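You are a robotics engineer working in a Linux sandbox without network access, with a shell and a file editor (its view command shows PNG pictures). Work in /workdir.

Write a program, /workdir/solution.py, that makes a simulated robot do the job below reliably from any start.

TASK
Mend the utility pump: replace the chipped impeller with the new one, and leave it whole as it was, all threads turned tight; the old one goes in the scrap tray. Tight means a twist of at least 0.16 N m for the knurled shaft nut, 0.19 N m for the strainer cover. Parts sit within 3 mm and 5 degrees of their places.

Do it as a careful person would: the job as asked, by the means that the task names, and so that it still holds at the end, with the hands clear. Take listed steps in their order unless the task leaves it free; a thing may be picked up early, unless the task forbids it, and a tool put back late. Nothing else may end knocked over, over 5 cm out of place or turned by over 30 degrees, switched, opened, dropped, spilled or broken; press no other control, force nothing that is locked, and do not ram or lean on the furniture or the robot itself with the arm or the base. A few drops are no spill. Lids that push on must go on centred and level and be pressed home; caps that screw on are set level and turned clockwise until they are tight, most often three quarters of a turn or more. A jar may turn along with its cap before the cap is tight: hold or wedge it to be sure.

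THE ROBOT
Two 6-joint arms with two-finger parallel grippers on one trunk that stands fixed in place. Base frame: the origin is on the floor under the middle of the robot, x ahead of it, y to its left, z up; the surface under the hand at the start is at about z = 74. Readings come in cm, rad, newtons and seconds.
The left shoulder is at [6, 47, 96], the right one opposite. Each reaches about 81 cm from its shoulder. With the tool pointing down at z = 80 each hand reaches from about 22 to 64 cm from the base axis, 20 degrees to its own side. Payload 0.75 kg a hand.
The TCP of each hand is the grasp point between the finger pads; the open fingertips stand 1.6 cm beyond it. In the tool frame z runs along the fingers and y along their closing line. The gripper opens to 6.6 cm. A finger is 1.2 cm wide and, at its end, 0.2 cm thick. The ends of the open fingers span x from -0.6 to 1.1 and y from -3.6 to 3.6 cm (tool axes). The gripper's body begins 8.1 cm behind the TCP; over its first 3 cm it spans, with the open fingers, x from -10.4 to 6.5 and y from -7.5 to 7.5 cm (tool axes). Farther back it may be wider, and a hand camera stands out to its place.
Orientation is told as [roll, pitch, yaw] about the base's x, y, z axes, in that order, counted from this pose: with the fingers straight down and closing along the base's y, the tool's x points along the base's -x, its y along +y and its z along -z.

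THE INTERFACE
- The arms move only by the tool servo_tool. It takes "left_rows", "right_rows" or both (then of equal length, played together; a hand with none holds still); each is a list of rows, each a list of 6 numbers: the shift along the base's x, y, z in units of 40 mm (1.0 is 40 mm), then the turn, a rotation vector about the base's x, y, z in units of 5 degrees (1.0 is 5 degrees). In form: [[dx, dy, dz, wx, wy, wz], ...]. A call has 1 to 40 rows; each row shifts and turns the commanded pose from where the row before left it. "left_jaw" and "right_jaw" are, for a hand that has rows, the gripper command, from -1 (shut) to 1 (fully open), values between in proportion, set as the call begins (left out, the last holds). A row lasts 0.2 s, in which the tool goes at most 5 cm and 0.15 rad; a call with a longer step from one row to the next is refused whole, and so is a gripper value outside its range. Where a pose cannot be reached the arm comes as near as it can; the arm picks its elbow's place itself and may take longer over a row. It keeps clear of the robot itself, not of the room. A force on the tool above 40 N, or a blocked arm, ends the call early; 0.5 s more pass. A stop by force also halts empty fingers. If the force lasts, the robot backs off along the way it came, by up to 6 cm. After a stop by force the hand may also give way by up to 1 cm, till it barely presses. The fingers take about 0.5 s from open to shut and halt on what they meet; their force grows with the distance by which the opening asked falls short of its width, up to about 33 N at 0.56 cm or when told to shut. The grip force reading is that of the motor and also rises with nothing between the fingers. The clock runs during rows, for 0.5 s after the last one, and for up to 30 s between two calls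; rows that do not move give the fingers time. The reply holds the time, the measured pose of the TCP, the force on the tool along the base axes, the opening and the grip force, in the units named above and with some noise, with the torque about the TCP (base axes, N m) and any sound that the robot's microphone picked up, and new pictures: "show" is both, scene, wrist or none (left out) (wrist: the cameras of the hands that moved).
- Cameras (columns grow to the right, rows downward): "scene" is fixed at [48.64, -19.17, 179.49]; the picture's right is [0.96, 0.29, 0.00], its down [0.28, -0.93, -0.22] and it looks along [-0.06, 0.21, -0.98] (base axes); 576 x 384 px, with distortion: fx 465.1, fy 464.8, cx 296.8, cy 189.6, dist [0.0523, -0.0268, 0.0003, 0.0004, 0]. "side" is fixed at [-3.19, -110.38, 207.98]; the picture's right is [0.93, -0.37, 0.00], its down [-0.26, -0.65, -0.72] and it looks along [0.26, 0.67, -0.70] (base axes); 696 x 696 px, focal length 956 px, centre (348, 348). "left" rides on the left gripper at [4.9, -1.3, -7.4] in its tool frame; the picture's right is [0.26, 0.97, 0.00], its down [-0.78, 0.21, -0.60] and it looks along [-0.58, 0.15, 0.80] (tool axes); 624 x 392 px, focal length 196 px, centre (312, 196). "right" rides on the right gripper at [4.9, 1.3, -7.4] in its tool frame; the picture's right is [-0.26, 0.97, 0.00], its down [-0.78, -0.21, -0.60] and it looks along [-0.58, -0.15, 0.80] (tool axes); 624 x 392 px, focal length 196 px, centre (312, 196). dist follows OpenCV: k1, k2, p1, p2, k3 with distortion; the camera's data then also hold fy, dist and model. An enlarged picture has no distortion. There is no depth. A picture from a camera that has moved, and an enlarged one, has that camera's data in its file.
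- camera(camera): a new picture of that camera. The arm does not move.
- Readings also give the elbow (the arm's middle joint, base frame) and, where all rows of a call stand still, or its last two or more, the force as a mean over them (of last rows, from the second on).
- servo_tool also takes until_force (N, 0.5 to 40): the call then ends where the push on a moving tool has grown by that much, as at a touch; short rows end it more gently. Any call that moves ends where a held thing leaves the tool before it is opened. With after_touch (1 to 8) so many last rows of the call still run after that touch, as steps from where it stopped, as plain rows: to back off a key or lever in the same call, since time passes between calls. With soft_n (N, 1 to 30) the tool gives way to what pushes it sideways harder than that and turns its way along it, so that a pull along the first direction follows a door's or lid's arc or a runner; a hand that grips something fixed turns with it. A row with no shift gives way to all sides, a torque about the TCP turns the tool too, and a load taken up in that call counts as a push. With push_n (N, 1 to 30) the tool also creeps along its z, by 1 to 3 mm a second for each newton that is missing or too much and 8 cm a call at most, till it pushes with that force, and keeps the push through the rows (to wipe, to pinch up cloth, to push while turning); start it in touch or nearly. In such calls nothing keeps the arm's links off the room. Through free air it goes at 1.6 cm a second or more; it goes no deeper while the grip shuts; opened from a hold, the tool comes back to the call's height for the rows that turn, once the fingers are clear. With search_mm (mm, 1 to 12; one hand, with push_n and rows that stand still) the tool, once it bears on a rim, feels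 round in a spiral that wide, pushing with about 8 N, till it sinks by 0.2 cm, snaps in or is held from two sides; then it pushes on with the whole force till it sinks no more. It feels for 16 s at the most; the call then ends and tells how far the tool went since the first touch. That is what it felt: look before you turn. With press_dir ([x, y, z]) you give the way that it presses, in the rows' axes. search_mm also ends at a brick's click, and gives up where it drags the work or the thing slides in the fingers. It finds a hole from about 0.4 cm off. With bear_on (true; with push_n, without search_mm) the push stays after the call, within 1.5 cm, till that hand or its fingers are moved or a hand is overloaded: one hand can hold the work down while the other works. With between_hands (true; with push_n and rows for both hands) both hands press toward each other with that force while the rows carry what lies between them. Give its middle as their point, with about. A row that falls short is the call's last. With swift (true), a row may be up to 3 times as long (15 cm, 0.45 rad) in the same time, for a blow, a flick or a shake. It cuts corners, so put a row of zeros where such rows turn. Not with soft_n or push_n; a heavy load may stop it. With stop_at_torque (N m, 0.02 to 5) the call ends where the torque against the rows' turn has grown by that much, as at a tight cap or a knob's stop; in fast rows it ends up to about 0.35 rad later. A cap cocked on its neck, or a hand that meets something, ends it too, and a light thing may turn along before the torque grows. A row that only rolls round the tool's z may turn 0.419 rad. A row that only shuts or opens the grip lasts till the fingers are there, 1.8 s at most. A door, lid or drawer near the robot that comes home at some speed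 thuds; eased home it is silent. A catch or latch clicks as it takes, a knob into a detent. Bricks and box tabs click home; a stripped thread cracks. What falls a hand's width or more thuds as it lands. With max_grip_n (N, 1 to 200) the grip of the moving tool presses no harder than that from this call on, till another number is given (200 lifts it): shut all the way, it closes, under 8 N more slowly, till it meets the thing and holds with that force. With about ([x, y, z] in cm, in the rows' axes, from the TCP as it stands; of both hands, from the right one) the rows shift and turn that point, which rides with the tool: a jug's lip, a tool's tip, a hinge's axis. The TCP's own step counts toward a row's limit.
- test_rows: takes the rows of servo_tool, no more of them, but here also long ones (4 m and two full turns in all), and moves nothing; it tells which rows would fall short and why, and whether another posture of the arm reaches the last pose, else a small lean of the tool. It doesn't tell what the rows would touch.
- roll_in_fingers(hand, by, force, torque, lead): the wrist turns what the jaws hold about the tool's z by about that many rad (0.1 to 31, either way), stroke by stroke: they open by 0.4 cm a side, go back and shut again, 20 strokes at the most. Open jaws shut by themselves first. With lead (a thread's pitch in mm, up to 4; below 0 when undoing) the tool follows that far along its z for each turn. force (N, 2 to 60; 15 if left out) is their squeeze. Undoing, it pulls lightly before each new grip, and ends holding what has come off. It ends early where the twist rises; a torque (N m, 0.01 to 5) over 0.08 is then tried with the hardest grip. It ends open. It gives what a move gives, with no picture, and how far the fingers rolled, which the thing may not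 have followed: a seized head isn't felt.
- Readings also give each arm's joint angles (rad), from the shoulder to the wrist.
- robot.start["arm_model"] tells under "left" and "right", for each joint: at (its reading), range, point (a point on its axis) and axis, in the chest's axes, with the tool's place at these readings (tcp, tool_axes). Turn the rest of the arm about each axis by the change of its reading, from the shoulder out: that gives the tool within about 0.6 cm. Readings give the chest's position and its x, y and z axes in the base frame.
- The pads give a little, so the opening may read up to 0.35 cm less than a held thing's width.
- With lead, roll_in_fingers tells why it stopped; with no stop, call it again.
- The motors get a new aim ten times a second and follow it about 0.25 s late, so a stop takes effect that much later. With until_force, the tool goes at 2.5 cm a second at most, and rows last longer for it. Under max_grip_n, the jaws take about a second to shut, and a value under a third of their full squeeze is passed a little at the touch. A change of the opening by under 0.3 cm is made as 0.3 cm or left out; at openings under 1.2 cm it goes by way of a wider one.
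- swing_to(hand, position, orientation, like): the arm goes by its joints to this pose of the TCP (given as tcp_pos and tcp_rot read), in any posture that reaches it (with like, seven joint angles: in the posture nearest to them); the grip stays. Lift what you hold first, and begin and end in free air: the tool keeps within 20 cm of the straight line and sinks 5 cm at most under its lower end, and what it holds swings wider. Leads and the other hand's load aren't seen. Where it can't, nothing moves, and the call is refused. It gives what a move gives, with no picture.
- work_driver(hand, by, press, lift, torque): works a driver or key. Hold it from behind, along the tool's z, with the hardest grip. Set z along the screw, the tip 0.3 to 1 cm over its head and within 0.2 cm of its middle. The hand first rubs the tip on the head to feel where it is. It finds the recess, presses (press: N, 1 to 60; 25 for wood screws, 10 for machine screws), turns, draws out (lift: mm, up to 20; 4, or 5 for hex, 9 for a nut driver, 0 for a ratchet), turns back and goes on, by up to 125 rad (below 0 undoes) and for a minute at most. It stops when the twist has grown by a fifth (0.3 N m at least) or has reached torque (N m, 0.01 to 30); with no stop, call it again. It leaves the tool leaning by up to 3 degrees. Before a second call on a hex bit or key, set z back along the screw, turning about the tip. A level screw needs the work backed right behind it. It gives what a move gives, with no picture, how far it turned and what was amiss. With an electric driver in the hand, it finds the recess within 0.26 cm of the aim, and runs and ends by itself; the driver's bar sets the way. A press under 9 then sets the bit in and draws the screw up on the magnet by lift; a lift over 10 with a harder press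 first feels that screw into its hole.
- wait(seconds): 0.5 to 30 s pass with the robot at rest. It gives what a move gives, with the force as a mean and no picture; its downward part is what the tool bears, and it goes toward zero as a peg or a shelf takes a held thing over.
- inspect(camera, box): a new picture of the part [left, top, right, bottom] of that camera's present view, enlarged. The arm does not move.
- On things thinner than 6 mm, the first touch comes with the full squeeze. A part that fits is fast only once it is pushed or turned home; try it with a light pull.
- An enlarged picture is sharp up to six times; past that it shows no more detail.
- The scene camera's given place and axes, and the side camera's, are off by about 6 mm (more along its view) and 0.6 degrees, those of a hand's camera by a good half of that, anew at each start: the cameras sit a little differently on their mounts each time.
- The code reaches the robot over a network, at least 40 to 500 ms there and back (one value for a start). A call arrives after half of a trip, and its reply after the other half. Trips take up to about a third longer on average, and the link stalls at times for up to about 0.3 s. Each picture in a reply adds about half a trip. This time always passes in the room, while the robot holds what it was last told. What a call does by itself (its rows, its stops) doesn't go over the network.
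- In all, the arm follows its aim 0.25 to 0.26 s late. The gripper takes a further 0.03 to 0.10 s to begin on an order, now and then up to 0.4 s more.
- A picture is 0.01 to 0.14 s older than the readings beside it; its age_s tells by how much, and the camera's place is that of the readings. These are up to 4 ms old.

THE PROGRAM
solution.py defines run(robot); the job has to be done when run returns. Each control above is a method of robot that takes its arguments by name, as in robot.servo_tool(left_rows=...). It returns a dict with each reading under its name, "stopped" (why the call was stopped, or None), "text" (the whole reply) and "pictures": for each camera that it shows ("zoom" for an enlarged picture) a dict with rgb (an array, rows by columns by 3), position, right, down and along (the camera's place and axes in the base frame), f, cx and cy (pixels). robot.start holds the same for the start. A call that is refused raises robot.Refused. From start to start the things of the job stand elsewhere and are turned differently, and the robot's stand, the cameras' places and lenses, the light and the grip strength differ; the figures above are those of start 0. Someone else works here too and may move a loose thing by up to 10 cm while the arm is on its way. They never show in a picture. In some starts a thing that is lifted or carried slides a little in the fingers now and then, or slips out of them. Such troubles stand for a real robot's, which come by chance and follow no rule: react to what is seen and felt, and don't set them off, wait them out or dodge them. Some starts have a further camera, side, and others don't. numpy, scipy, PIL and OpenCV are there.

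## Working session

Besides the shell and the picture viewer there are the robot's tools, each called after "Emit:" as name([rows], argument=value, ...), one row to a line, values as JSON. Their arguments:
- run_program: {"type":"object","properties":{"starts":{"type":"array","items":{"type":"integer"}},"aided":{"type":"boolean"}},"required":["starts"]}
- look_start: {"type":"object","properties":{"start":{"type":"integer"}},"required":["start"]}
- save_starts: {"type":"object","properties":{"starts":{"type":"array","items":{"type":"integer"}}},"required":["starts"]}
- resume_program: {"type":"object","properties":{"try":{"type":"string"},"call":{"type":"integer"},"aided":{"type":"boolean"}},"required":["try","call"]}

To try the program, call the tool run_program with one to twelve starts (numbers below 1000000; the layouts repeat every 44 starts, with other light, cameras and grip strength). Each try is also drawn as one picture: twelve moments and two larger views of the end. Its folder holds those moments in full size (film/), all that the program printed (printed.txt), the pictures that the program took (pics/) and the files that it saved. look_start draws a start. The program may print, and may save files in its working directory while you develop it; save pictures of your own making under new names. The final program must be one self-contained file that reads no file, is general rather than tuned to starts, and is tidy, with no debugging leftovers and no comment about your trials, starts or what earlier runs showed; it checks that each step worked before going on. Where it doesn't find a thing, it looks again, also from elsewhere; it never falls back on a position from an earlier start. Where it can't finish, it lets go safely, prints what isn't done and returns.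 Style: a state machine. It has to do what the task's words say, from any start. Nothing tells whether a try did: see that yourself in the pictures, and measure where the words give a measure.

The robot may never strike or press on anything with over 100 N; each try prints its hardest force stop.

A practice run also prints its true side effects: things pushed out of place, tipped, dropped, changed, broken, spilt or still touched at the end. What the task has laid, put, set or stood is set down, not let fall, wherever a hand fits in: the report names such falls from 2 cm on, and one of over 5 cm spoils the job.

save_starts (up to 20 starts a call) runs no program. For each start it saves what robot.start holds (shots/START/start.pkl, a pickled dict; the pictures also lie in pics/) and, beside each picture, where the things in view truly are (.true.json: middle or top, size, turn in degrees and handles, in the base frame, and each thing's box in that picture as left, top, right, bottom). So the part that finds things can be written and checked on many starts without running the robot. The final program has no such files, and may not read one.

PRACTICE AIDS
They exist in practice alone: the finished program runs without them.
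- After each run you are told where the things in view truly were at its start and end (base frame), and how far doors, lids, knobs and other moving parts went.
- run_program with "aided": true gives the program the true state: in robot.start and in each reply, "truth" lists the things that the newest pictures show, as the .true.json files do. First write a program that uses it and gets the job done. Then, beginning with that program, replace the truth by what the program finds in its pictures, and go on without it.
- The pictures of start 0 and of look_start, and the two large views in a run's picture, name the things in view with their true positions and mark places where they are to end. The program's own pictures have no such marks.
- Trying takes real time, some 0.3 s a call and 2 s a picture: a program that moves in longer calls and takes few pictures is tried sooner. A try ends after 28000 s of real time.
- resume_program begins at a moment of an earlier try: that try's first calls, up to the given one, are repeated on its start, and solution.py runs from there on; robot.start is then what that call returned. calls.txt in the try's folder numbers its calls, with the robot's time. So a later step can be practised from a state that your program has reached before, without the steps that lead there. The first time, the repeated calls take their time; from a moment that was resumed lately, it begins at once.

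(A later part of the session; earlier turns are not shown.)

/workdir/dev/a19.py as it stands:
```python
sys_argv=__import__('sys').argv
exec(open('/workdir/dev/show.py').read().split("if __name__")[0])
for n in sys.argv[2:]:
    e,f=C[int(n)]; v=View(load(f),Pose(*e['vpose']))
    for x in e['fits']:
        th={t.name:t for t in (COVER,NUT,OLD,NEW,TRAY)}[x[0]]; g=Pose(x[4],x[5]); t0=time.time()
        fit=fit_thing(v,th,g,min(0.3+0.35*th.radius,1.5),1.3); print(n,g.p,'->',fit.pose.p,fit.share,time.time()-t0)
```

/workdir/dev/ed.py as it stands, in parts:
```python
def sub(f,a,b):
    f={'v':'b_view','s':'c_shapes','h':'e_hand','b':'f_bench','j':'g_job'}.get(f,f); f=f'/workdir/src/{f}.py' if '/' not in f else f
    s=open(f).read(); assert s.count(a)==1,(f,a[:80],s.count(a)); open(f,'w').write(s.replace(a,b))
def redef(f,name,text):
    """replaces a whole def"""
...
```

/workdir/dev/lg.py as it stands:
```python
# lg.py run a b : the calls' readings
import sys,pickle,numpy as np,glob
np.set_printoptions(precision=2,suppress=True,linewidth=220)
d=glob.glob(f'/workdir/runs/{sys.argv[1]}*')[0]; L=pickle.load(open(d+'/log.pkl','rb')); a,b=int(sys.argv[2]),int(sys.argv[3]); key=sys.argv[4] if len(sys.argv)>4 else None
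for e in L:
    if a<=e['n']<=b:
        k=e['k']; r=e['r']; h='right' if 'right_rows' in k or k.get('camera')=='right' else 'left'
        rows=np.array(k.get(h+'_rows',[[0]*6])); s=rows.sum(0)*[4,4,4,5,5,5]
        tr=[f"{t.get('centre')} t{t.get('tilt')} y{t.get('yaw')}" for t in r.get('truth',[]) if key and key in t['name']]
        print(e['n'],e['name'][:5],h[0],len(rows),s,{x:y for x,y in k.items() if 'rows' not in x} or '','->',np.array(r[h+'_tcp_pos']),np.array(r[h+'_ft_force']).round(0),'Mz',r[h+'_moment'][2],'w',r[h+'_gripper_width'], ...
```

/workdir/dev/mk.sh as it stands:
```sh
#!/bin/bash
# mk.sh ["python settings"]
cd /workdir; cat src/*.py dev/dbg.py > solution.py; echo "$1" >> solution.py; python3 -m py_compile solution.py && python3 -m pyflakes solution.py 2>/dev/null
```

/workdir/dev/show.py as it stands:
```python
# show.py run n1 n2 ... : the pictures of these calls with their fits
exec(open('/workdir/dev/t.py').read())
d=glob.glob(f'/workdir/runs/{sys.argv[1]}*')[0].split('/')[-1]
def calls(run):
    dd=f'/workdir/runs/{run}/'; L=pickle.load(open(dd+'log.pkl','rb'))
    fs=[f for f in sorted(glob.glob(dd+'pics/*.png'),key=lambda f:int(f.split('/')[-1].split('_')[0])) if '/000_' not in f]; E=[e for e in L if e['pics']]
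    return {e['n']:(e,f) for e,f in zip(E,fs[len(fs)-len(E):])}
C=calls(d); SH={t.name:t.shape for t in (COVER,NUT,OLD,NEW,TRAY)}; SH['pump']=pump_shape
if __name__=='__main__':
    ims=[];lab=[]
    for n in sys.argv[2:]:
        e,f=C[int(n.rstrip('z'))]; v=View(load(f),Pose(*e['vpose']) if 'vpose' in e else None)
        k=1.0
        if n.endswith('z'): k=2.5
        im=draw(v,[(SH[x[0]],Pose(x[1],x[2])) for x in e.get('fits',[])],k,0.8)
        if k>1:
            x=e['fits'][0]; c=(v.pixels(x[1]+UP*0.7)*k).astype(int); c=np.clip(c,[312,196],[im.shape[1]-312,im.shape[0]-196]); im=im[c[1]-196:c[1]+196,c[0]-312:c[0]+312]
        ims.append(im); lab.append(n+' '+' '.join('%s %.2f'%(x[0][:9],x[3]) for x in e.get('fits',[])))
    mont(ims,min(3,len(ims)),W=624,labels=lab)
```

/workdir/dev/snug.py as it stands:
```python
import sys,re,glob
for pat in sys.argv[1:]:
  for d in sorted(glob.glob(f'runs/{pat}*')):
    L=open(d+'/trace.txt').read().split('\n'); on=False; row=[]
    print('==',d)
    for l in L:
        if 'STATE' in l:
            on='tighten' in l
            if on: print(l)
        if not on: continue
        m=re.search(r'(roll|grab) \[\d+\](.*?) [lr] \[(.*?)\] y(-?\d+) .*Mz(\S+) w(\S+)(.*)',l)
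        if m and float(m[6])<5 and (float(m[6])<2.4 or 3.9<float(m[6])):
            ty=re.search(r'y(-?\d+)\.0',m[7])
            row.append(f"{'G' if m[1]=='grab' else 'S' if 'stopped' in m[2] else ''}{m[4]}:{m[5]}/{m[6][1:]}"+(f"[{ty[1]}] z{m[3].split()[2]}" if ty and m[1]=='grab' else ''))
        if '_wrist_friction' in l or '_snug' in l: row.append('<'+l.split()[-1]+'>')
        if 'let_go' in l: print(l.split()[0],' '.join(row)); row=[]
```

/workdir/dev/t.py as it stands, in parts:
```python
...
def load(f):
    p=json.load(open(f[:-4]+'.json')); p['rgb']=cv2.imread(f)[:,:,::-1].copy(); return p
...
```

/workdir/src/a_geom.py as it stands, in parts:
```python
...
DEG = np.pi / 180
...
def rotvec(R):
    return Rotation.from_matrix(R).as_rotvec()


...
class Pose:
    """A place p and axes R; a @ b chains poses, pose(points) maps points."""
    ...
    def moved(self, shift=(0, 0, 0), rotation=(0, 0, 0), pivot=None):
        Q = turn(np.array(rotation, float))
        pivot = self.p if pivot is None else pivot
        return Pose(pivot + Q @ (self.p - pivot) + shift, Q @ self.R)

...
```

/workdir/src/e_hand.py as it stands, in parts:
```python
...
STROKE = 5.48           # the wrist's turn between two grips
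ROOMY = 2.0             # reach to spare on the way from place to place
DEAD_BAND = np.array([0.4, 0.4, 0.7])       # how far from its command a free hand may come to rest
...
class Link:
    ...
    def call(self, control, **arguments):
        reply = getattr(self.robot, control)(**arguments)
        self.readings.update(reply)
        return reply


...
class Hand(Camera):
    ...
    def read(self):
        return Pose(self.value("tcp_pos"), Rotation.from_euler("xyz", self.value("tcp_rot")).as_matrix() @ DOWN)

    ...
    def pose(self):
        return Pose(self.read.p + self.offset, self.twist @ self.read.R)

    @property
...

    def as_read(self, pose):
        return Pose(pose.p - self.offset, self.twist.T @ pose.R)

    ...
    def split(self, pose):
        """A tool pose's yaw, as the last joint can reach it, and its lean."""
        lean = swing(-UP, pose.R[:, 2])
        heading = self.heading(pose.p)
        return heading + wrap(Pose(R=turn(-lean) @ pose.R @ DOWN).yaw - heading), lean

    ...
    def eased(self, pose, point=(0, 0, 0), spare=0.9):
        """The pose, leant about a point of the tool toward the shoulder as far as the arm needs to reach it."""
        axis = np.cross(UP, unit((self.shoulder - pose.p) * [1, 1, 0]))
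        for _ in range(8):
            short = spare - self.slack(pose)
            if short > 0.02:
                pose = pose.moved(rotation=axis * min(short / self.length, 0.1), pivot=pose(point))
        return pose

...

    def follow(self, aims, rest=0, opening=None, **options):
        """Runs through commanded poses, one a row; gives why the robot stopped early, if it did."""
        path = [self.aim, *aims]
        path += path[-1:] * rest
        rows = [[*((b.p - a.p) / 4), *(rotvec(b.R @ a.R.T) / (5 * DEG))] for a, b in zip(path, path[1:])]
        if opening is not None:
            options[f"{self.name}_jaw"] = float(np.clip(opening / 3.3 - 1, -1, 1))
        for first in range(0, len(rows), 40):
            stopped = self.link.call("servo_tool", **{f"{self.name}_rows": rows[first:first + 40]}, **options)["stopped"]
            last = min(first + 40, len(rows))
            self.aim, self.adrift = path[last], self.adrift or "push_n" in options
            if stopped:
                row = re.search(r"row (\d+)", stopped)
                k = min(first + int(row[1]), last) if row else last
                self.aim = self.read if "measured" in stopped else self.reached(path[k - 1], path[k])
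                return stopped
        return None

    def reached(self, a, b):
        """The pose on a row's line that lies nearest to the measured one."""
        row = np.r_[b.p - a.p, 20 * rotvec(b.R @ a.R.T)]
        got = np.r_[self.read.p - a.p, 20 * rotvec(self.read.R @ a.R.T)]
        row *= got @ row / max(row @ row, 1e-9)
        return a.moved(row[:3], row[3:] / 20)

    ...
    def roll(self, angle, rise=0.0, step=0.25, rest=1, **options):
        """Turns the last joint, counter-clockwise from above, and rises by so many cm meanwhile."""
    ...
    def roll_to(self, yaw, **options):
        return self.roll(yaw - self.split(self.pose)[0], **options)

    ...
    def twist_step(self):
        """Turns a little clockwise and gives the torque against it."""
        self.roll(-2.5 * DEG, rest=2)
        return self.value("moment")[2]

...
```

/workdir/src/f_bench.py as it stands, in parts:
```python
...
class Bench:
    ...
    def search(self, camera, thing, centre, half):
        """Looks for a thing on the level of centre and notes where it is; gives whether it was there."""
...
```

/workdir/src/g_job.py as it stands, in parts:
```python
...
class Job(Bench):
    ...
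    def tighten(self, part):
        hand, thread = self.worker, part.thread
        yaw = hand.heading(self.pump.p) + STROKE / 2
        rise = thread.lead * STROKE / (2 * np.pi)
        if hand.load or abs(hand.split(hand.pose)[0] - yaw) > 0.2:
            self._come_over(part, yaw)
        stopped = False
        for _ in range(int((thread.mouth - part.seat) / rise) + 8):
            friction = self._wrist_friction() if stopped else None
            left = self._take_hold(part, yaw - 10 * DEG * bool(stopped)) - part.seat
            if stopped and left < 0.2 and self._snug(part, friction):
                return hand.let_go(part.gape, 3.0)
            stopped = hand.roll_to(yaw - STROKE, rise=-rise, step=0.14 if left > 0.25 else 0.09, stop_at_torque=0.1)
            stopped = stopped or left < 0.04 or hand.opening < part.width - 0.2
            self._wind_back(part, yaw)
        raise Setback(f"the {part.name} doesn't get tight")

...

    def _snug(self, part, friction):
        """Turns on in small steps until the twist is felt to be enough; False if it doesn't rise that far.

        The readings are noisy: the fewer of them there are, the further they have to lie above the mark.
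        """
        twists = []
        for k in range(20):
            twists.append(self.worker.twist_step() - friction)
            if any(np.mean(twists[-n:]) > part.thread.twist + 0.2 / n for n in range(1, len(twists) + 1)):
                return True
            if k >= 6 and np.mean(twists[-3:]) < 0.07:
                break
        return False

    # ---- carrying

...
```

```bash
cd /workdir && sed -i "s|d=glob.glob(f'/workdir/runs/{sys.argv\[1\]}\*')\[0\]|d=sorted(glob.glob(f'/workdir/runs/{sys.argv[1]}*'))[0]|" dev/lg.py && grep -n glob dev/show.py dev/a19.py; sed -n '/STATE start cover/,$p' runs/030_start12/trace.txt | cut -c1-200 | head -70
```

```text
dev/show.py:3:d=glob.glob(f'/workdir/runs/{sys.argv[1]}*')[0].split('/')[-1]
dev/show.py:6:    fs=[f for f in sorted(glob.glob(dd+'pics/*.png'),key=lambda f:int(f.split('/')[-1].split('_')[0])) if '/000_' not in f]; E=[e for e in L if e['pics']]
816 t1189 STATE start cover real 1304
817 t1191    go [1]  r [ 39.52 -21.7   99.62] y38 [-3.4  3.4] F[-1. -1. -5.] Mz0.02 w4.16 | [40.4, -22.6, 96.1] [92.5, 99.7] y6.0 t5
818 t1197    go [1]  r [ 37.09  -0.04 100.23] y213 [ 7.6 -3.4] F[-12. -17.  -7.] Mz-0.13 w4.16 | [38.4, -0.1, 96.8] [92.9, 100.7] y-178.0 t8
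819 t1198    go [1]  r [37.11 -0.08 97.78] y214 [ 3.3 -0.7] F[-12. -16.  -5.] Mz-0.03 w4.16 | [38.2, -0.4, 94.3] [90.9, 97.7] y-178.0 t4
820 t1198     fit_board [23 32 15 16] d[ 0.35 -0.02  0.12] [ 0.2 -0.2  0.5] err[0.4 0.3 0.1]
821 t1198     fit_thing strainer cover [37.03  0.41 91.2 ] y167 t3.8 [76 26] sh0.98 | [38.2, -0.4, 94.3] [90.9, 97.7] y-178.0 t4
822 t1200    level [1]  r [36.83  0.02 97.65] y214 [ 2.8 -1. ] F[-10. -16.  -4.] Mz-0.03 w4.16 | [38.3, -0.4, 94.3] [90.9, 97.7] y-178.0 t3
822 t1200    settle [0] True r [36.83  0.02 97.65] y214 [ 2.8 -1. ] F[-10. -16.  -4.] Mz-0.03 w4.16 | [38.3, -0.4, 94.3] [90.9, 97.7] y-178.0 t3
823 t1200     fit_thing strainer cover [37.07  0.39 91.2 ] y168 t3.7 [76 24] sh0.95 | [38.3, -0.4, 94.3] [90.9, 97.7] y-178.0 t3
823 t1200     fit_pump [37.15  0.37 87.28] y-0 t0.0 [28 11] sh0.81 [0.01 0.01 0.07]
825 t1204    lower [2] -0.01 r [36.81  0.04 94.73] y214 [ 2.  -0.4] F[13. 17.  2.] Mz-0.12 w4.16 | [38.2, -0.4, 91.4] [88.1, 94.7] y-178.0 t2
826 t1204     fit_thing strainer cover [36.99  0.33 88.28] y168 t2.8 [76 22] sh0.94 | [38.2, -0.4, 91.4] [88.1, 94.7] y-178.0 t2
826 t1204     fit_pump [37.13  0.37 87.23] y-0 t0.0 [34 12] sh0.85 [0.01 0.01 0.04]
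826 t1204    lower [0] 0.05 r [36.81  0.04 94.73] y214 [ 2.  -0.4] F[13. 17.  2.] Mz-0.12 w4.16 | [38.2, -0.4, 91.4] [88.1, 94.7] y-178.0 t2
833 t1212    lower [7] 0.16 r [36.87  0.   94.43] y214 [ 3.1 -1.4] F[2. 4. 0.] Mz-0.1 w4.16 | [38.3, -0.4, 91.0] [87.7, 94.4] y-177.0 t3
834 t1212     fit_thing strainer cover [37.1   0.34 87.97] y168 t3.2 [77 25] sh0.96 | [38.3, -0.4, 91.0] [87.7, 94.4] y-177.0 t3
834 t1212     fit_pump [37.15  0.35 87.24] y-0 t0.0 [33 10] sh0.84 [0.01 0.01 0.05]
834 t1212    _offer [18] [-0.05 -0.01  0.73] y168 t3.2  
835 t1224    roll [1]  r [37.04  0.27 93.71] y-99 [ 2.7 -1.4] F[6. 9. 5.] Mz0.14 w4.16 | [38.3, -0.2, 90.7] [87.6, 93.8] y-132.0 t0
836 t1226    comes_away [1] False r [37.02  0.2  93.78] y-99 [ 2.1 -0.8] F[-3. -5. -8.] Mz0.15 w4.16 | [38.3, -0.3, 90.7] [87.6, 93.8] y-132.0 t0
837 t1229    let_go [1]  r [36.65  0.03 96.42] y-99 [ 2.  -0.2] F[-11. -15.  -5.] Mz0.08 w5.78 
838 t1232    roll [1]  r [36.67  0.02 95.67] y213 [ 1.9 -0.8] F[-5. -7. -5.] Mz-0.1 w5.78 
838 t1232 STATE tighten cover real 1356
839 t1232     fit_thing strainer cover [37.09  0.35 87.63] y3 t0.2 [118  28] sh0.95 | [38.3, -0.2, 90.7] [87.6, 93.8] y-132.0 t0
839 t1232     fit_pump [37.13  0.36 87.28] y-0 t0.0 [33 12] sh0.85 [0.01 0.01 0.04]
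840 t1234    level [1]  r [36.76 -0.01 96.46] y214 [ 1.1 -0.5] F[-12. -16.  -4.] Mz-0.1 w5.78 
843 t1238    settle [3] True r [36.95  0.25 94.12] y213 [ 0.9 -0.4] F[-10. -15.  -3.] Mz-0.03 w5.78 
844 t1240    grab [1] True r [36.95  0.28 94.11] y214 [ 1.2 -0.5] F[10. 14.  8.] Mz-0.01 w4.05 | [38.3, -0.2, 90.7] [87.6, 93.8] y-131.0 t0
846 t1253    roll [2]  r [37.05  0.26 93.71] y-100 [0.2 0.5] F[ -9. -13.   1.] Mz0.14 w4.05 | [38.3, -0.2, 90.4] [87.3, 93.4] y-85.0 t0
847 t1255    let_go [1]  r [37.1   0.39 96.37] y-100 [0.6 0.4] F[2. 4. 2.] Mz0.07 w5.75 
848 t1256    roll [1]  r [37.09  0.06 96.07] y-49 [-0.7  0.9] F[-2. -4. -0.] Mz-0.08 w5.75 
849 t1256     fit_thing strainer cover [37.03  0.28 87.29] y5 t0.4 [118  33] sh0.98 | [38.3, -0.2, 90.4] [87.3, 93.4] y-85.0 t0
849 t1256     fit_pump [36.98  0.34 87.23] y-0 t0.0 [44 11] sh0.96 [0.01 0.01 0.04]
854 t1264    level [5]  r [37.23  0.   95.07] y-121 [-1.4  0.1] F[ 5.  7. -2.] Mz0.1 w5.75 
858 t1268    settle [4] True r [36.96  0.21 93.74] y-121 [-1.3  0.2] F[14. 20.  1.] Mz0.0 w5.75 
859 t1270    grab [1] True r [36.93  0.18 93.76] y-121 [-1.4  0.3] F[-4. -7. -4.] Mz-0.03 w4.16 | [38.3, -0.2, 90.4] [87.3, 93.4] y-85.0 t0
860 t1273    roll [1]  r [36.99  0.14 93.79] y-102 [-1.7 -0.1] F[-11. -18.  -5.] Mz-0.15 w4.16 | [38.3, -0.2, 90.4] [87.3, 93.5] y-66.0 t0
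861 t1276    let_go [1]  r [36.56  0.33 96.86] y-101 [-1.3 -0.5] F[-3. -5.  2.] Mz-0.11 w5.86 
862 t1279    roll [1]  r [36.4   0.6  96.74] y214 [ 0.6 -0.4] F[ -8. -10.  -2.] Mz-0.11 w5.86 
863 t1279     fit_thing strainer cover [37.11  0.36 87.31] y9 t0.2 [120  24] sh0.92 | [38.3, -0.2, 90.4] [87.3, 93.5] y-66.0 t0
863 t1279     fit_pump [37.16  0.38 87.27] y-0 t0.0 [37  9] sh0.85 [0.01 0.01 0.04]
863 t1279    level [0]  r [36.4   0.6  96.74] y214 [ 0.6 -0.4] F[ -8. -10.  -2.] Mz-0.11 w5.86 
867 t1285    settle [4] True r [37.02  0.28 93.69] y214 [-0.  -0.1] F[-6. -7. -4.] Mz-0.08 w5.86 
868 t1287    grab [1] True r [37.    0.32 93.7 ] y214 [ 0.1 -0. ] F[-7. -7. -1.] Mz-0.13 w4.08 | [38.3, -0.2, 90.4] [87.3, 93.5] y-66.0 t0
869 t1291   STOP stopped in row 15 (right hand): the torque grew by the amount asked; the commanded pose is now the measured on
869 t1291    roll [1] stopped in row 15 (right hand): the torque grew by the amount asked; the commanded pose is now the measured one r [36.98  0.36 93.52] y147 [ 2.1 -2.2] F[-2. -2. -0.] Mz-0.29 w4.1
870 t1293    let_go [1]  r [36.9   0.31 95.88] y147 [ 2. -2.] F[-11. -16.  -3.] Mz-0.13 w5.83 
871 t1295    roll [1]  r [36.74  0.46 95.85] y214 [ 2.  -0.6] F[-12. -17.  -4.] Mz-0.07 w5.83 
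872 t1296    roll [1]  r [36.8   0.52 95.9 ] y212 [ 2.2 -0.6] F[-1. -0.  0.] Mz0.12 w5.83 
873 t1297    roll [1]  r [36.89  0.54 95.7 ] y209 [ 2.3 -0.7] F[5. 7. 4.] Mz0.07 w5.83 
874 t1298    roll [1]  r [36.87  0.53 95.55] y207 [ 2.2 -0.6] F[ 6. 10.  4.] Mz0.07 w5.83 
875 t1300    roll [1]  r [36.84  0.49 95.55] y204 [ 2.1 -0.5] F[-2. -1. -1.] Mz0.11 w5.83 
876 t1301    roll [1]  r [36.83  0.42 95.7 ] y202 [ 2.  -0.6] F[-11. -14.  -4.] Mz0.14 w5.83 
876 t1301    _wrist_friction [5] 0.10  
877 t1301     fit_thing strainer cover [37.1   0.34 87.22] y1 t0.4 [117  24] sh0.92 | [38.3, -0.2, 90.3] [87.2, 93.4] y-134.0 t0
877 t1301     fit_pump [37.16  0.34 87.28] y-0 t0.1 [37 16] sh0.85 [0.01 0.01 0.03]
878 t1303    level [1]  r [37.05  0.33 95.87] y202 [ 0.6 -0.2] F[-10. -16.  -4.] Mz-0.09 w5.83 
894 t1321    settle [16] False r [37.03  0.38 93.94] y203 [ 0.4 -0.2] F[-10. -16.  -3.] Mz-0.1 w5.83 
895 t1323    let_go [1]  r [37.1   0.51 96.3 ] y203 [ 0.5 -0.3] F[ -8. -12.  -3.] Mz-0.08 w5.83 
896 t1323     fit_thing strainer cover [37.1   0.35 87.24] y1 t0.3 [118  27] sh0.94 | [38.3, -0.2, 90.3] [87.2, 93.4] y-134.0 t0
896 t1323     fit_pump [37.16  0.35 87.29] y-0 t0.1 [38 16] sh0.86 [0.01 0.01 0.04]
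896 t1323    level [0]  r [37.1   0.51 96.3 ] y203 [ 0.5 -0.3] F[ -8. -12.  -3.] Mz-0.08 w5.83 
897 t1326    settle [1] True r [37.02  0.39 93.74] y203 [-0.3  0.3] F[13. 20.  2.] Mz-0.08 w5.83 
898 t1327    grab [1] True r [37.03  0.34 93.8 ] y203 [-0.3  0.3] F[15. 21.  2.] Mz0.06 w4.16 | [38.3, -0.2, 90.3] [87.2, 93.4] y-134.0 t0
899 t1328    roll [1]  r [37.03  0.35 93.81] y201 [-0.3  0.2] F[-10. -14.  -7.] Mz0.32 w4.16 | [38.3, -0.2, 90.3] [87.2, 93.4] y-136.0 t0
900 t1329    roll [1]  r [37.02  0.36 93.81] y199 [-0.3  0.2] F[ -9. -12.  -5.] Mz0.34 w4.16 | [38.3, -0.2, 90.3] [87.2, 93.4] y-138.0 t0
901 t1331    roll [1]  r [37.02  0.36 93.8 ] y196 [-0.3  0.3] F[-3. -4. -3.] Mz0.41 w4.16 | [38.3, -0.2, 90.3] [87.2, 93.4] y-140.0 t0
901 t1331    _snug [3] True  
902 t1333    let_go [1]  r [37.06  0.36 97.41] y195 [ 0.7 -0.6] F[-5. -8.  0.] Mz0.09 w5.86 
902 t1333 STATE withdraw real 1449
```

```bash
cd /workdir && python3 dev/lg.py '030_start12' 846 872 cover | cut -c1-220; python3 - <<'E'
import pickle,numpy as np
np.set_printoptions(precision=2,suppress=True,linewidth=220)
L=pickle.load(open('/workdir/runs/030_start12/log.pkl','rb'))
for e in L:
    if 846<=e['n']<=864: print(e['n'],e['r']['right_joint angles'],e['r']['right_tcp_rot'])
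E
```

```text
846 servo r 1 [0. 0. 0. 0. 0. 0.] {'stop_at_torque': 0.1} -> [38.57 -0.7  93.62] [ -9. -13.   1.] Mz 0.14 w 4.05 [38.3, -0.2, 90.4] t0 y-85.0 
847 servo r 7 [ 0.    0.    2.39 -0.   -0.    0.  ] {'right_jaw': 0.7575757575757576} -> [38.62 -0.57 96.28] [2. 4. 2.] Mz 0.07 w 5.75 [38.3, -0.2, 90.4] t0 y-85.0 
848 servo r 15 [  0.     0.     0.    -3.61  -2.49 313.69]  -> [38.61 -0.9  95.98] [-2. -4. -0.] Mz -0.08 w 5.75 [38.3, -0.2, 90.4] t0 y-85.0 
849 inspe r 1 [0 0 0 0 0 0] {'camera': 'right', 'box': [168, 24, 464, 209]} -> [38.61 -0.9  95.98] [-2. -4. -0.] Mz -0.08 w 5.75 [38.3, -0.2, 90.4] t0 y-85.0 
850 servo r 12 [  0.     0.     0.    -0.45  -1.13 -78.22]  -> [38.75 -0.95 94.8 ] [ 5.  7. -2.] Mz 0.07 w 5.75 [38.3, -0.2, 90.4] t0 y-85.0 
851 servo r 4 [  0.     0.     0.     1.24  -0.48 -20.13]  -> [38.73 -1.01 94.93] [ 1.  2. -4.] Mz 0.02 w 5.75 [38.3, -0.2, 90.4] t0 y-85.0 
852 servo r 4 [  0.     0.     0.     1.24  -0.49 -20.13]  -> [38.76 -0.96 94.95] [ 4.  7. -2.] Mz -0.02 w 5.75 [38.3, -0.2, 90.4] t0 y-85.0 
853 servo r 4 [  0.     0.     0.     1.1   -0.36 -20.14]  -> [38.75 -0.97 94.96] [10. 14.  1.] Mz -0.06 w 5.75 [38.3, -0.2, 90.4] t0 y-85.0 
854 servo r 4 [  0.     0.     0.     1.1   -0.36 -20.14]  -> [38.75 -0.96 94.98] [ 5.  7. -2.] Mz 0.1 w 5.75 [38.3, -0.2, 90.4] t0 y-85.0 
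855 servo r 2 [-0.2   0.23  0.   -0.    0.    0.  ]  -> [38.75 -0.92 95.41] [ 1.  2. -1.] Mz 0.05 w 5.75 [38.3, -0.2, 90.4] t0 y-85.0 
856 servo r 2 [-0.21  0.19  0.    0.    0.    0.  ]  -> [38.78 -0.9  95.65] [-5. -8. -2.] Mz 0.09 w 5.75 [38.3, -0.2, 90.4] t0 y-85.0 
857 servo r 2 [-0.23  0.18  0.    0.    0.   -0.  ]  -> [38.64 -0.71 95.85] [-6. -9. -3.] Mz -0.02 w 5.75 [38.3, -0.2, 90.4] t0 y-85.0 
858 servo r 5 [-0.12  0.02 -1.2   0.    0.   -0.  ]  -> [38.48 -0.75 93.65] [14. 20.  1.] Mz 0.0 w 5.75 [38.3, -0.2, 90.4] t0 y-85.0 
859 servo r 3 [0. 0. 0. 0. 0. 0.] {'right_jaw': -1.0} -> [38.45 -0.78 93.67] [-4. -7. -4.] Mz -0.03 w 4.16 [38.3, -0.2, 90.4] t0 y-85.0 
860 servo r 6 [ 0.    0.   -0.35 -1.05 -0.27 20.71] {'stop_at_torque': 0.1} -> [38.51 -0.82 93.7 ] [-11. -18.  -5.] Mz -0.15 w 4.16 [38.3, -0.2, 90.4] t0 y-66.0 
861 servo r 7 [ 0.  0.  2.  0.  0. -0.] {'right_jaw': 0.7575757575757576} -> [38.08 -0.63 96.77] [-3. -5.  2.] Mz -0.11 w 5.86 [38.3, -0.2, 90.4] t0 y-66.0 
862 servo r 15 [  0.     0.     0.   -15.93  -4.09 314.4 ]  -> [37.92 -0.36 96.65] [ -8. -10.  -2.] Mz -0.11 w 5.86 [38.3, -0.2, 90.4] t0 y-66.0 
863 inspe r 1 [0 0 0 0 0 0] {'camera': 'right', 'box': [179, 22, 464, 201]} -> [37.92 -0.36 96.65] [ -8. -10.  -2.] Mz -0.11 w 5.86 [38.3, -0.2, 90.4] t0 y-66.0 
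864 servo r 5 [ 0.51 -0.2  -1.2   0.   -0.   -0.  ]  -> [38.39 -0.36 95.18] [6. 8. 4.] Mz -0.07 w 5.86 [38.3, -0.2, 90.4] t0 y-66.0 
865 servo r 4 [ 0.13 -0.2  -1.16  0.    0.    0.  ]  -> [38.51 -0.64 93.21] [14. 20.  2.] Mz -0.09 w 5.83 [38.3, -0.2, 90.4] t0 y-66.0 
866 servo r 2 [0.04 0.03 0.22 0.   0.   0.  ]  -> [38.49 -0.72 93.42] [-4. -4. -4.] Mz -0.07 w 5.86 [38.3, -0.2, 90.4] t0 y-66.0 
867 servo r 2 [ 0.06  0.1   0.    0.    0.   -0.  ]  -> [38.54 -0.68 93.6 ] [-6. -7. -4.] Mz -0.08 w 5.86 [38.3, -0.2, 90.4] t0 y-66.0 
868 servo r 3 [0. 0. 0. 0. 0. 0.] {'right_jaw': -1.0} -> [38.52 -0.64 93.61] [-7. -7. -1.] Mz -0.13 w 4.08 [38.3, -0.2, 90.4] t0 y-66.0 
869 servo r 40 [   0.      0.     -0.23   10.27    2.64 -202.68] {'stop_at_torque': 0.1} -> [38.5  -0.6  93.43] [-2. -2. -0.] Mz -0.29 w 4.13 [38.3, -0.2, 90.3] t0 y-134.0 stopped in row 15 (right hand): the torque grew 
870 servo r 7 [ 0.  0.  2.  0.  0. -0.] {'right_jaw': 0.7575757575757576} -> [38.42 -0.65 95.79] [-11. -16.  -3.] Mz -0.13 w 5.83 [38.3, -0.2, 90.3] t0 y-134.0 
871 servo r 4 [ 0.    0.    0.   -1.32 -2.07 66.21]  -> [38.26 -0.5  95.76] [-12. -17.  -4.] Mz -0.07 w 5.83 [38.3, -0.2, 90.3] t0 y-134.0 
872 servo r 3 [ 0.    0.    0.    0.05  0.08 -2.5 ]  -> [38.32 -0.44 95.81] [-1. -0.  0.] Mz 0.12 w 5.83 [38.3, -0.2, 90.3] t0 y-134.0 
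846 [0.949, 0.894, 0.0, 0.56, 0.023, 1.702, 2.684] [-0.026, -0.006, -1.733]
847 [0.949, 0.956, 0.0, 0.351, 0.026, 1.841, 2.693] [-0.026, 0.001, -1.737]
848 [0.949, 1.004, 0.0, 0.269, 0.017, 1.902, 1.791] [-0.037, 0.009, -0.838]
849 [0.949, 1.004, 0.0, 0.269, 0.017, 1.902, 1.791] [-0.037, 0.009, -0.838]
850 [0.953, 0.958, 0.0, 0.396, -0.002, 1.824, 3.056] [-0.002, -0.04, -2.105]
851 [0.953, 0.958, 0.0, 0.393, -0.002, 1.831, 3.058] [-0.002, -0.04, -2.105]
852 [0.953, 0.958, 0.0, 0.394, -0.002, 1.826, 3.058] [-0.002, -0.036, -2.105]
853 [0.953, 0.956, 0.0, 0.396, -0.002, 1.826, 3.058] [-0.002, -0.036, -2.105]
854 [0.953, 0.956, 0.0, 0.394, -0.002, 1.827, 3.06] [-0.002, -0.036, -2.107]
855 [0.953, 0.96, 0.0, 0.374, -0.002, 1.838, 3.06] [-0.001, -0.031, -2.107]
856 [0.953, 0.962, 0.0, 0.361, -0.002, 1.845, 3.061] [0.0, -0.028, -2.108]
857 [0.956, 0.963, 0.0, 0.351, 0.002, 1.847, 3.061] [-0.004, -0.021, -2.105]
858 [0.958, 0.923, 0.0, 0.506, 0.002, 1.747, 3.061] [-0.005, -0.035, -2.103]
859 [0.958, 0.923, 0.0, 0.503, 0.002, 1.752, 3.061] [-0.005, -0.037, -2.103]
860 [0.96, 0.93, 0.0, 0.49, -0.007, 1.759, 2.726] [-0.009, -0.038, -1.768]
861 [0.969, 1.0, 0.0, 0.248, -0.009, 1.92, 2.721] [-0.004, -0.028, -1.756]
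862 [0.967, 0.909, 0.0, 0.429, 0.012, 1.803, -2.777] [-0.011, -0.005, -2.538]
863 [0.967, 0.909, 0.0, 0.429, 0.012, 1.803, -2.777] [-0.011, -0.005, -2.538]
864 [0.96, 0.902, 0.0, 0.492, 0.012, 1.745, -2.786] [-0.011, -0.004, -2.536]
```

```bash
cd /workdir && python3 - <<'E'
import pickle,numpy as np,glob,collections,re
np.set_printoptions(precision=2,suppress=True,linewidth=220)
L=pickle.load(open('/workdir/runs/030_start12/log.pkl','rb'))
for e in L:
    if e['n'] in (848,851,862): print(e['n'],e['r']['text'][:900]); print()
C=collections.Counter()
for d in sorted(glob.glob('/workdir/runs/030*')):
    L=pickle.load(open(d+'/log.pkl','rb'))
    for e in L:
        if e['name']=='servo_tool':
            for l in e['r']['text'].split('\n'):
                if not re.match(r'(t|left_\w+( angles)?|right_\w+( angles)?|chest \w+):',l): C[re.sub(r'[-\d.]+','#',l)[:170]]+=1
for k,v in C.most_common(30): print(v,k)
E
```

```text
848 t: 1256.5
left_tcp_pos: [31.52, 46.61, 104.65]
left_tcp_rot: [0.011, -0.035, -0.058]
left_ft_force: [0.0, -1.1, -0.1]
left_moment: [0.0, -0.03, -0.01]
left_gripper_width: 6.59
left_grip_force: 0.1
left_joint angles: [0.023, -0.365, 0.0, 1.986, -0.009, 1.484, -0.035]
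left_elbow: [0.91, 47.1, 126.21]
right_tcp_pos: [38.61, -0.9, 95.98]
right_tcp_rot: [-0.037, 0.009, -0.838]
right_ft_force: [-1.6, -3.6, -0.1]
right_moment: [0.08, -0.1, -0.08]
right_gripper_width: 5.75
right_grip_force: 0.1
right_joint angles: [0.949, 1.004, 0.0, 0.269, 0.017, 1.902, 1.791]
right_elbow: [22.59, -23.81, 107.11]
right hand out of reach, approached as far as the arm can: row 3 (row 3: the arm is stretched; short by 0.2 cm and 0.262 rad)
right joints allow a turn about the tool's z of: [1.222, -4.712]
chest position: [0.0, 0.01, 96.01]
chest axes: [[1.0, 0.0, 0.0], [0.0, 1.0, 0.0], [0.0, 0.0, 1.0]]

851 t: 1261.0
left_tcp_pos: [31.52, 46.61, 104.65]
left_tcp_rot: [0.011, -0.035, -0.058]
left_ft_force: [-0.3, -0.3, 0.0]
left_moment: [0.03, 0.01, 0.0]
left_gripper_width: 6.59
left_grip_force: 0.1
left_joint angles: [0.023, -0.365, 0.0, 1.986, -0.009, 1.484, -0.035]
left_elbow: [0.91, 47.1, 126.21]
right_tcp_pos: [38.73, -1.01, 94.93]
right_tcp_rot: [-0.002, -0.04, -2.105]
right_ft_force: [1.3, 1.7, -3.8]
right_moment: [-0.01, -0.06, 0.02]
right_gripper_width: 5.75
right_grip_force: 0.0
right_joint angles: [0.953, 0.958, 0.0, 0.393, -0.002, 1.831, 3.058]
right_elbow: [22.19, -24.19, 108.41]
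right hand out of reach, approached as far as the arm can: row 1 (row 1: joint 6 at its end (1 is at the shoulder); short by 0.1 cm and 0.122 rad)
right joints allow a turn about the tool's z of: [0.0, -6.109]
chest position: [0.0, 0.01, 96.01]
chest axes: [[1.0, 0.0, 0.0], [0.0, 1.0, 0.0], [0.0, 0.0, 1

862 t: 1279.3
left_tcp_pos: [31.52, 46.61, 104.65]
left_tcp_rot: [0.011, -0.035, -0.058]
left_ft_force: [-0.6, 0.0, -0.1]
left_moment: [0.01, 0.02, -0.03]
left_gripper_width: 6.59
left_grip_force: 0.1
left_joint angles: [0.023, -0.365, 0.0, 1.986, -0.009, 1.484, -0.035]
left_elbow: [0.91, 47.1, 126.21]
right_tcp_pos: [37.92, -0.36, 96.65]
right_tcp_rot: [-0.011, -0.005, -2.538]
right_ft_force: [-8.1, -10.3, -2.3]
right_moment: [-0.03, 0.07, -0.11]
right_gripper_width: 5.86
right_grip_force: 0.2
right_joint angles: [0.967, 0.909, 0.0, 0.429, 0.012, 1.803, -2.777]
right_elbow: [21.5, -24.51, 109.68]
right joints allow a turn about the tool's z of: [5.76, -0.175]
chest position: [0.0, 0.01, 96.01]
chest axes: [[1.0, 0.0, 0.0], [0.0, 1.0, 0.0], [0.0, 0.0, 1.0]]

1117 left joints allow a turn about the tool's z of: [#, #]
907 right joints allow a turn about the tool's z of: [#, #]
394 left_mean force: [#, #, #]
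394 right_mean force: [#, #, #]
18 stopped in row # (right hand): the torque grew by the amount asked; the commanded pose is now the measured one
7 right hand out of reach, approached as far as the arm can: row # (row #: the arm is stretched; short by # cm and # rad)
6 stopped in row # (left hand): the torque grew by the amount asked; the commanded pose is now the measured one
5 right hand out of reach, approached as far as the arm can: row # (row #: joint # at its end (# is at the shoulder); short by # cm and # rad)
```

```bash
cd /workdir && python3 - <<'E'
import pickle,numpy as np,glob,collections,re
np.set_printoptions(precision=2,suppress=True,linewidth=220)
for d in sorted(glob.glob('/workdir/runs/0[23][0789]*')):
    try: L=pickle.load(open(d+'/log.pkl','rb'))
    except: continue
    for p,e in zip(L,L[1:]):
        if e['name']=='servo_tool' and 'out of reach' in e['r']['text']:
            h='right' if 'right_rows' in e['k'] else 'left'; rows=np.array(e['k'][h+'_rows']); r=e['r']
            print(d[-10:],e['n'],len(rows),rows.sum(0)*[4,4,4,5,5,5],'moved',np.array(r[h+'_tcp_pos'])-p['r'][h+'_tcp_pos'],'dyaw %.0f'%np.degrees(r[h+'_tcp_rot'][2]-p['r'][h+'_tcp_rot'][2]),'dt %.1f'%(r['t']-p['r']['t']),'el',r[h+'_joint angles'][3],[l[52:] for l in r['text'].split('\n') if 'out of reach' in l],e['stopped'])
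print([k for k in r.keys()])
E
```

```text
027_start0 203 10 [  0.05   0.81  25.78 -12.97  -4.83  -0.07] moved [-0.01 -0.5  25.84] dyaw -1 dt 2.6 el 0.3 [' can: row 9 (row 9: the arm is stretched; short by 1.9 cm and 0.017 rad)'] None
027_start0 266 4 [ 0.    0.    2.39 -0.    0.    0.  ] moved [-0.06  0.2   2.64] dyaw 0 dt 1.0 el 0.255 [' can: row 2 (row 2: the arm is stretched; short by 0.6 cm and 0.0 rad)'] None
027_start0 281 5 [0.   0.   3.62 0.   0.   0.  ] moved [-0.04  0.02  4.06] dyaw 0 dt 1.2 el 0.258 [' can: row 3 (row 3: the arm is stretched; short by 0.3 cm and 0.0 rad)'] None
027_start0 296 6 [0.   0.   4.85 0.   0.   0.  ] moved [-0.1   0.04  5.59] dyaw -0 dt 1.6 el 0.239 [' can: row 5 (row 5: the arm is stretched; short by 1.1 cm and 0.0 rad)'] None
027_start0 354 8 [0.   0.   6.18 0.   0.   0.  ] moved [-0.06 -0.05  7.78] dyaw -0 dt 1.9 el 0.288 [' can: row 7 (row 7: the arm is stretched; short by 0.3 cm and 0.0 rad)'] None
027_start0 369 8 [0.   0.   6.24 0.   0.   0.  ] moved [ 0.04 -0.38  7.48] dyaw -0 dt 2.0 el 0.274 [' can: row 7 (row 7: the arm is stretched; short by 0.5 cm and 0.0 rad)'] None
30_start12 39 10 [0. 0. 0. 0. 0. 0.] moved [-0.01 -0.03  1.97] dyaw 0 dt 2.1 el 0.267 ['m can: row 7 (row 7: the arm is stretched; short by 0.0 cm and 0.0 rad)'] None
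30_start12 40 6 [ 0.  0.  2. -0. -0.  0.] moved [-0.01  0.   -0.05] dyaw 0 dt 0.8 el 0.258 ['m can: row 1 (row 1: the arm is stretched; short by 0.5 cm and 0.0 rad)'] None
30_start12 41 6 [ 0.    0.    2.05 -0.    0.   -0.  ] moved [-0.09 -0.09 -0.09] dyaw 0 dt 1.3 el 0.258 ['m can: row 2 (row 2: the arm is stretched; short by 0.4 cm and 0.0 rad)'] None
30_start12 42 6 [ 0.05  0.04  2.14 -0.    0.   -0.  ] moved [-0.13 -0.19  0.87] dyaw 0 dt 1.0 el 0.229 ['m can: row 2 (row 2: the arm is stretched; short by 0.3 cm and 0.0 rad)'] None
30_start12 43 4 [ 0.12  0.14  1.27 -0.    0.   -0.  ] moved [0.03 0.06 0.  ] dyaw -0 dt 1.0 el 0.215 ['m can: row 2 (row 2: the arm is stretched; short by 0.6 cm and 0.0 rad)'] None
30_start12 848 15 [  0.     0.     0.    -3.61  -2.49 313.69] moved [-0.01 -0.33 -0.3 ] dyaw 52 dt 1.3 el 0.269 ['m can: row 3 (row 3: the arm is stretched; short by 0.2 cm and 0.262 rad)'] None
30_start12 850 12 [  0.     0.     0.    -0.45  -1.13 -78.22] moved [ 0.14 -0.05 -1.18] dyaw -73 dt 3.6 el 0.396 ['m can: row 11 (row 11: joint 6 at its end (1 is at the shoulder); short by 0.1 cm and 0.087 rad)'] None
30_start12 851 4 [  0.     0.     0.     1.24  -0.48 -20.13] moved [-0.02 -0.06  0.13] dyaw 0 dt 0.9 el 0.393 ['m can: row 1 (row 1: joint 6 at its end (1 is at the shoulder); short by 0.1 cm and 0.122 rad)'] None
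30_start12 852 4 [  0.     0.     0.     1.24  -0.49 -20.13] moved [0.03 0.05 0.02] dyaw 0 dt 0.8 el 0.394 ['m can: row 1 (row 1: joint 6 at its end (1 is at the shoulder); short by 0.1 cm and 0.122 rad)'] None
30_start12 853 4 [  0.     0.     0.     1.1   -0.36 -20.14] moved [-0.01 -0.01  0.01] dyaw 0 dt 0.8 el 0.396 ['m can: row 1 (row 1: joint 6 at its end (1 is at the shoulder); short by 0.1 cm and 0.122 rad)'] None
30_start12 854 4 [  0.     0.     0.     1.1   -0.36 -20.14] moved [0.   0.01 0.02] dyaw -0 dt 0.9 el 0.394 ['m can: row 1 (row 1: joint 6 at its end (1 is at the shoulder); short by 0.1 cm and 0.122 rad)'] None
30_start12 902 8 [ 0.  0.  3. -0. -0.  0.] moved [0.04 0.   3.61] dyaw -1 dt 2.7 el 0.278 ['m can: row 7 (row 7: the arm is stretched; short by 0.8 cm and 0.0 rad)'] None
['stopped', 'text', 't', 'left_tcp_pos', 'left_tcp_rot', 'left_ft_force', 'left_moment', 'left_gripper_width', 'left_grip_force', 'left_joint angles', 'left_elbow', 'right_tcp_pos', 'right_tcp_rot', 'right_ft_force', 'right_moment', 'right_gripper_width', 'right_grip_force', 'right_joint angles', 'right_elbow', 'chest position', 'chest axes', 'truth', "left joints allow a turn about the tool's z of", "right joints allow a turn about the tool's z of", 'taken', '3.12 times; it has an f, cx and cy of its own', '1.74 times; it has an f, cx and cy of its own', '5.91 times; it has an f, cx and cy of its own', '2.05 times; it has an f, cx and cy of its own', '6.01 times; it has an f, cx and cy of its own', '1.72 times; it has an f, cx and cy of its own', '5.65 times; it has an f, cx and cy of its own', '2.12 times; it has an f, cx and cy of its own', '2.15 times; it has an f, cx and cy of its own', 'left_mean force', 'right_mean force', '2.20 times; it has an f, cx and cy of its own',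 'right hand out of reach, approached as far as the arm can', '1.94 times; it has an f, cx and cy of its own', '2.23 times; it has an f, cx and cy of its own', '2.27 times; it has an f, cx and cy of its own', '2.28 times; it has an f, cx and cy of its own', '2.24 times; it has an f, cx and cy of its own', '2.25 times; it has an f, cx and cy of its own', '2.40 times; it has an f, cx and cy of its own', '2.38 times; it has an f, cx and cy of its own', '4.17 times; it has an f, cx and cy of its own', '2.04 times; it has an f, cx and cy of its own', '2.07 times; it has an f, cx and cy of its own', '1.81 times; it has an f, cx and cy of its own', '2.42 times; it has an f, cx and cy of its own', '3.63 times; it has an f, cx and cy of its own', '2.94 times; it has an f, cx and cy of its own', '2.74 times; it has an f, cx and cy of its own', '2.60 times; it has an f, cx and cy of its own', '2.29 times; it has an f, cx and cy of its own', '2.08 times; it has an f, cx and cy of its own', '2.22 times; it has an f, cx and cy of its own', '4.03 times; it has an f, cx and cy of its own', '3.96 times; it has an f, cx and cy of its own', '3.29 times; it has an f, cx and cy of its own', '2.70 times; it has an f, cx and cy of its own', '2.44 times; it has an f, cx and cy of its own', '2.45 times; it has an f, cx and cy of its own', '1.86 times; it has an f, cx and cy of its own', '1.83 times; it has an f, cx and cy of its own', '1.76 times; it has an f, cx and cy of its own', '1.77 times; it has an f, cx and cy of its own', '1.99 times; it has an f, cx and cy of its own', '1.51 times; it has an f, cx and cy of its own', '5.94 times; it has an f, cx and cy of its own', '5.67 times; it has an f, cx and cy of its own', '1.47 times; it has an f, cx and cy of its own', '1.48 times; it has an f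, cx and cy of its own', '6.00 times; it has an f, cx and cy of its own', '5.44 times; it has an f, cx and cy of its own', '4.72 times; it has an f, cx and cy of its own', '4.21 times; it has an f, cx and cy of its own', '2.14 times; it has an f, cx and cy of its own', '2.06 times; it has an f, cx and cy of its own', '2.35 times; it has an f, cx and cy of its own', '2.37 times; it has an f, cx and cy of its own', 'stopped in row 17 (right hand)', 'stopped in row 3 (right hand)', '2.18 times; it has an f, cx and cy of its own', '2.09 times; it has an f, cx and cy of its own', 'stopped in row 4 (right hand)', '2.11 times; it has an f, cx and cy of its own', 'stopped in row 2 (right hand)', '2.02 times; it has an f, cx and cy of its own', '2.13 times; it has an f, cx and cy of its own', '2.51 times; it has an f, cx and cy of its own', '1.96 times; it has an f, cx and cy of its own', '1.87 times; it has an f, cx and cy of its own', '1.91 times; it has an f, cx and cy of its own', '2.19 times; it has an f, cx and cy of its own', 'stopped in row 15 (right hand)', '2.10 times; it has an f, cx and cy of its own']
```

```bash
cd /workdir && cat dev/ed.py
sed -i "s|d=glob.glob(f'/workdir/runs/{sys.argv\[1\]}\*')\[0\]|d=sorted(glob.glob(f'/workdir/runs/{sys.argv[1]}*'))[0]|" dev/show.py
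python3 - <<'E'
import sys; sys.path.insert(0,'dev')
from ed import *
redef('h','follow','''    def follow(self, aims, rest=0, opening=None, **options):
        """Runs through commanded poses, one a row; gives why the robot stopped early, if it did."""
        path = [self.aim, *(self.as_read(self.eased(self.as_true(aim), spare=0.6)) for aim in aims)]
        path += path[-1:] * rest
        rows = [[*((b.p - a.p) / 4), *(rotvec(b.R @ a.R.T) / (5 * DEG))] for a, b in zip(path, path[1:])]
        if opening is not None:
            options[f"{self.name}_jaw"] = float(np.clip(opening / 3.3 - 1, -1, 1))
        for first in range(0, len(rows), ROWS):
            reply = self.link.call("servo_tool", **{f"{self.name}_rows": rows[first:first + ROWS]}, **options)
            last, stopped = min(first + ROWS, len(rows)), reply["stopped"]
            self.aim, self.adrift = path[last], self.adrift or "push_n" in options
            cut = re.search(r"(?:stopped in|out of reach.*?) row (\\d+)", reply["text"])
            if stopped or cut:
                k = min(first + int(cut[1]), last) if cut else last
                self.aim = self.read if "measured" in (stopped or "") else self.reached(path[k - 1], path[k])
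                self.aim = self.aim if stopped else Pose(self.read.p, self.aim.R)
                return stopped
        return None
''')
sub('h','''        return Pose(self.read.p + self.offset, self.twist @ self.read.R)
''','''        return self.as_true(self.read)
''')
sub('h','''    def as_read(self, pose):''','''    def as_true(self, pose):
        return Pose(pose.p + self.offset, self.twist @ pose.R)

    def as_read(self, pose):''')
sub('h','''ROOMY = 2.0 ''','''ROWS = 40               # in one call
ROOMY = 2.0 ''')
sub('h','self.roll(-2.5 * DEG, rest=2)','self.roll(-2.2 * DEG, rest=2)')
sub('j','''            stopped = hand.roll_to(yaw - STROKE, rise=-rise, step=0.14 if left > 0.25 else 0.09, stop_at_torque=0.1)
''','''            step = 0.14 if left > 0.25 else 0.09
            angle = min(hand.split(hand.pose)[0] - yaw + STROKE, (ROWS - 0.5) * step)       # one call, one baseline for the torque
            stopped = hand.roll(-angle, -rise * angle / STROKE, step, rest=0, stop_at_torque=0.1)
''')
redef('j','_snug','''    def _snug(self, part, friction):
        """Turns on in small steps until the twist is felt to be enough; False if it doesn't rise that far.

        The readings are noisy: the fewer of them there are, the further they have to lie above the mark.
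        The pads slip over the knurl's corners and bite on its flats, so a falling twist is no reason to stop.
        """
        twists = []
        for k in range(25):
            twists.append(self.worker.twist_step() - friction)
            if any(np.mean(twists[-n:]) > part.thread.twist + 0.2 / n for n in range(1, len(twists) + 1)):
                return True
            if k >= 11 and np.mean(twists[-12:]) < 0.05:
                break
        return False
''')
E
grep -h "STOP" runs/0[12]*/trace.txt | sed 's/^[0-9]* t[0-9]* *//' | sed 's/[0-9]\+/#/g' | sort | uniq -c | sort -rn | head
```

```text
def sub(f,a,b):
    f={'v':'b_view','s':'c_shapes','h':'e_hand','b':'f_bench','j':'g_job'}.get(f,f); f=f'/workdir/src/{f}.py' if '/' not in f else f
    s=open(f).read(); assert s.count(a)==1,(f,a[:80],s.count(a)); open(f,'w').write(s.replace(a,b))
def redef(f,name,text):
    """replaces a whole def"""
    import re
    f={'v':'b_view','s':'c_shapes','h':'e_hand','b':'f_bench','j':'g_job'}.get(f,f); f=f'/workdir/src/{f}.py'
    L=open(f).read().split('\n'); I=[i for i,l in enumerate(L) if re.match(r'\s*def '+name+r'\(',l)]; assert len(I)==1,(name,I)
    i=I[0]; ind=len(L[i])-len(L[i].lstrip()); k=i+1
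    while k<len(L) and (not L[k].strip() or len(L[k])-len(L[k].lstrip())>ind): k+=1
    while not L[k-1].strip(): k-=1
    L[i:k]=text.strip('\n').split('\n') if text.strip() else []
    open(f,'w').write('\n'.join(L))
      3 STOP stopped in row # (left hand): the torque grew by the amount asked; the commanded pose is now the measured one
      2 STOP stopped in row # (left hand): the force on the tool passed its limit at # N (the readings are from after the 
```

```bash
cd /workdir && python3 - <<'E'
import sys; sys.path.insert(0,'dev')
from ed import *
sub('h','''            if short > 0.02:
                pose = pose.moved(rotation=axis * min(short / self.length, 0.1), pivot=pose(point))
''','''            if short < 0.02:
                break
            pose = pose.moved(rotation=axis * min(short / self.length, 0.1), pivot=pose(point))
''')
E
sh dev/mk.sh && python3 -c "import solution"
```

```text
(no output)
```

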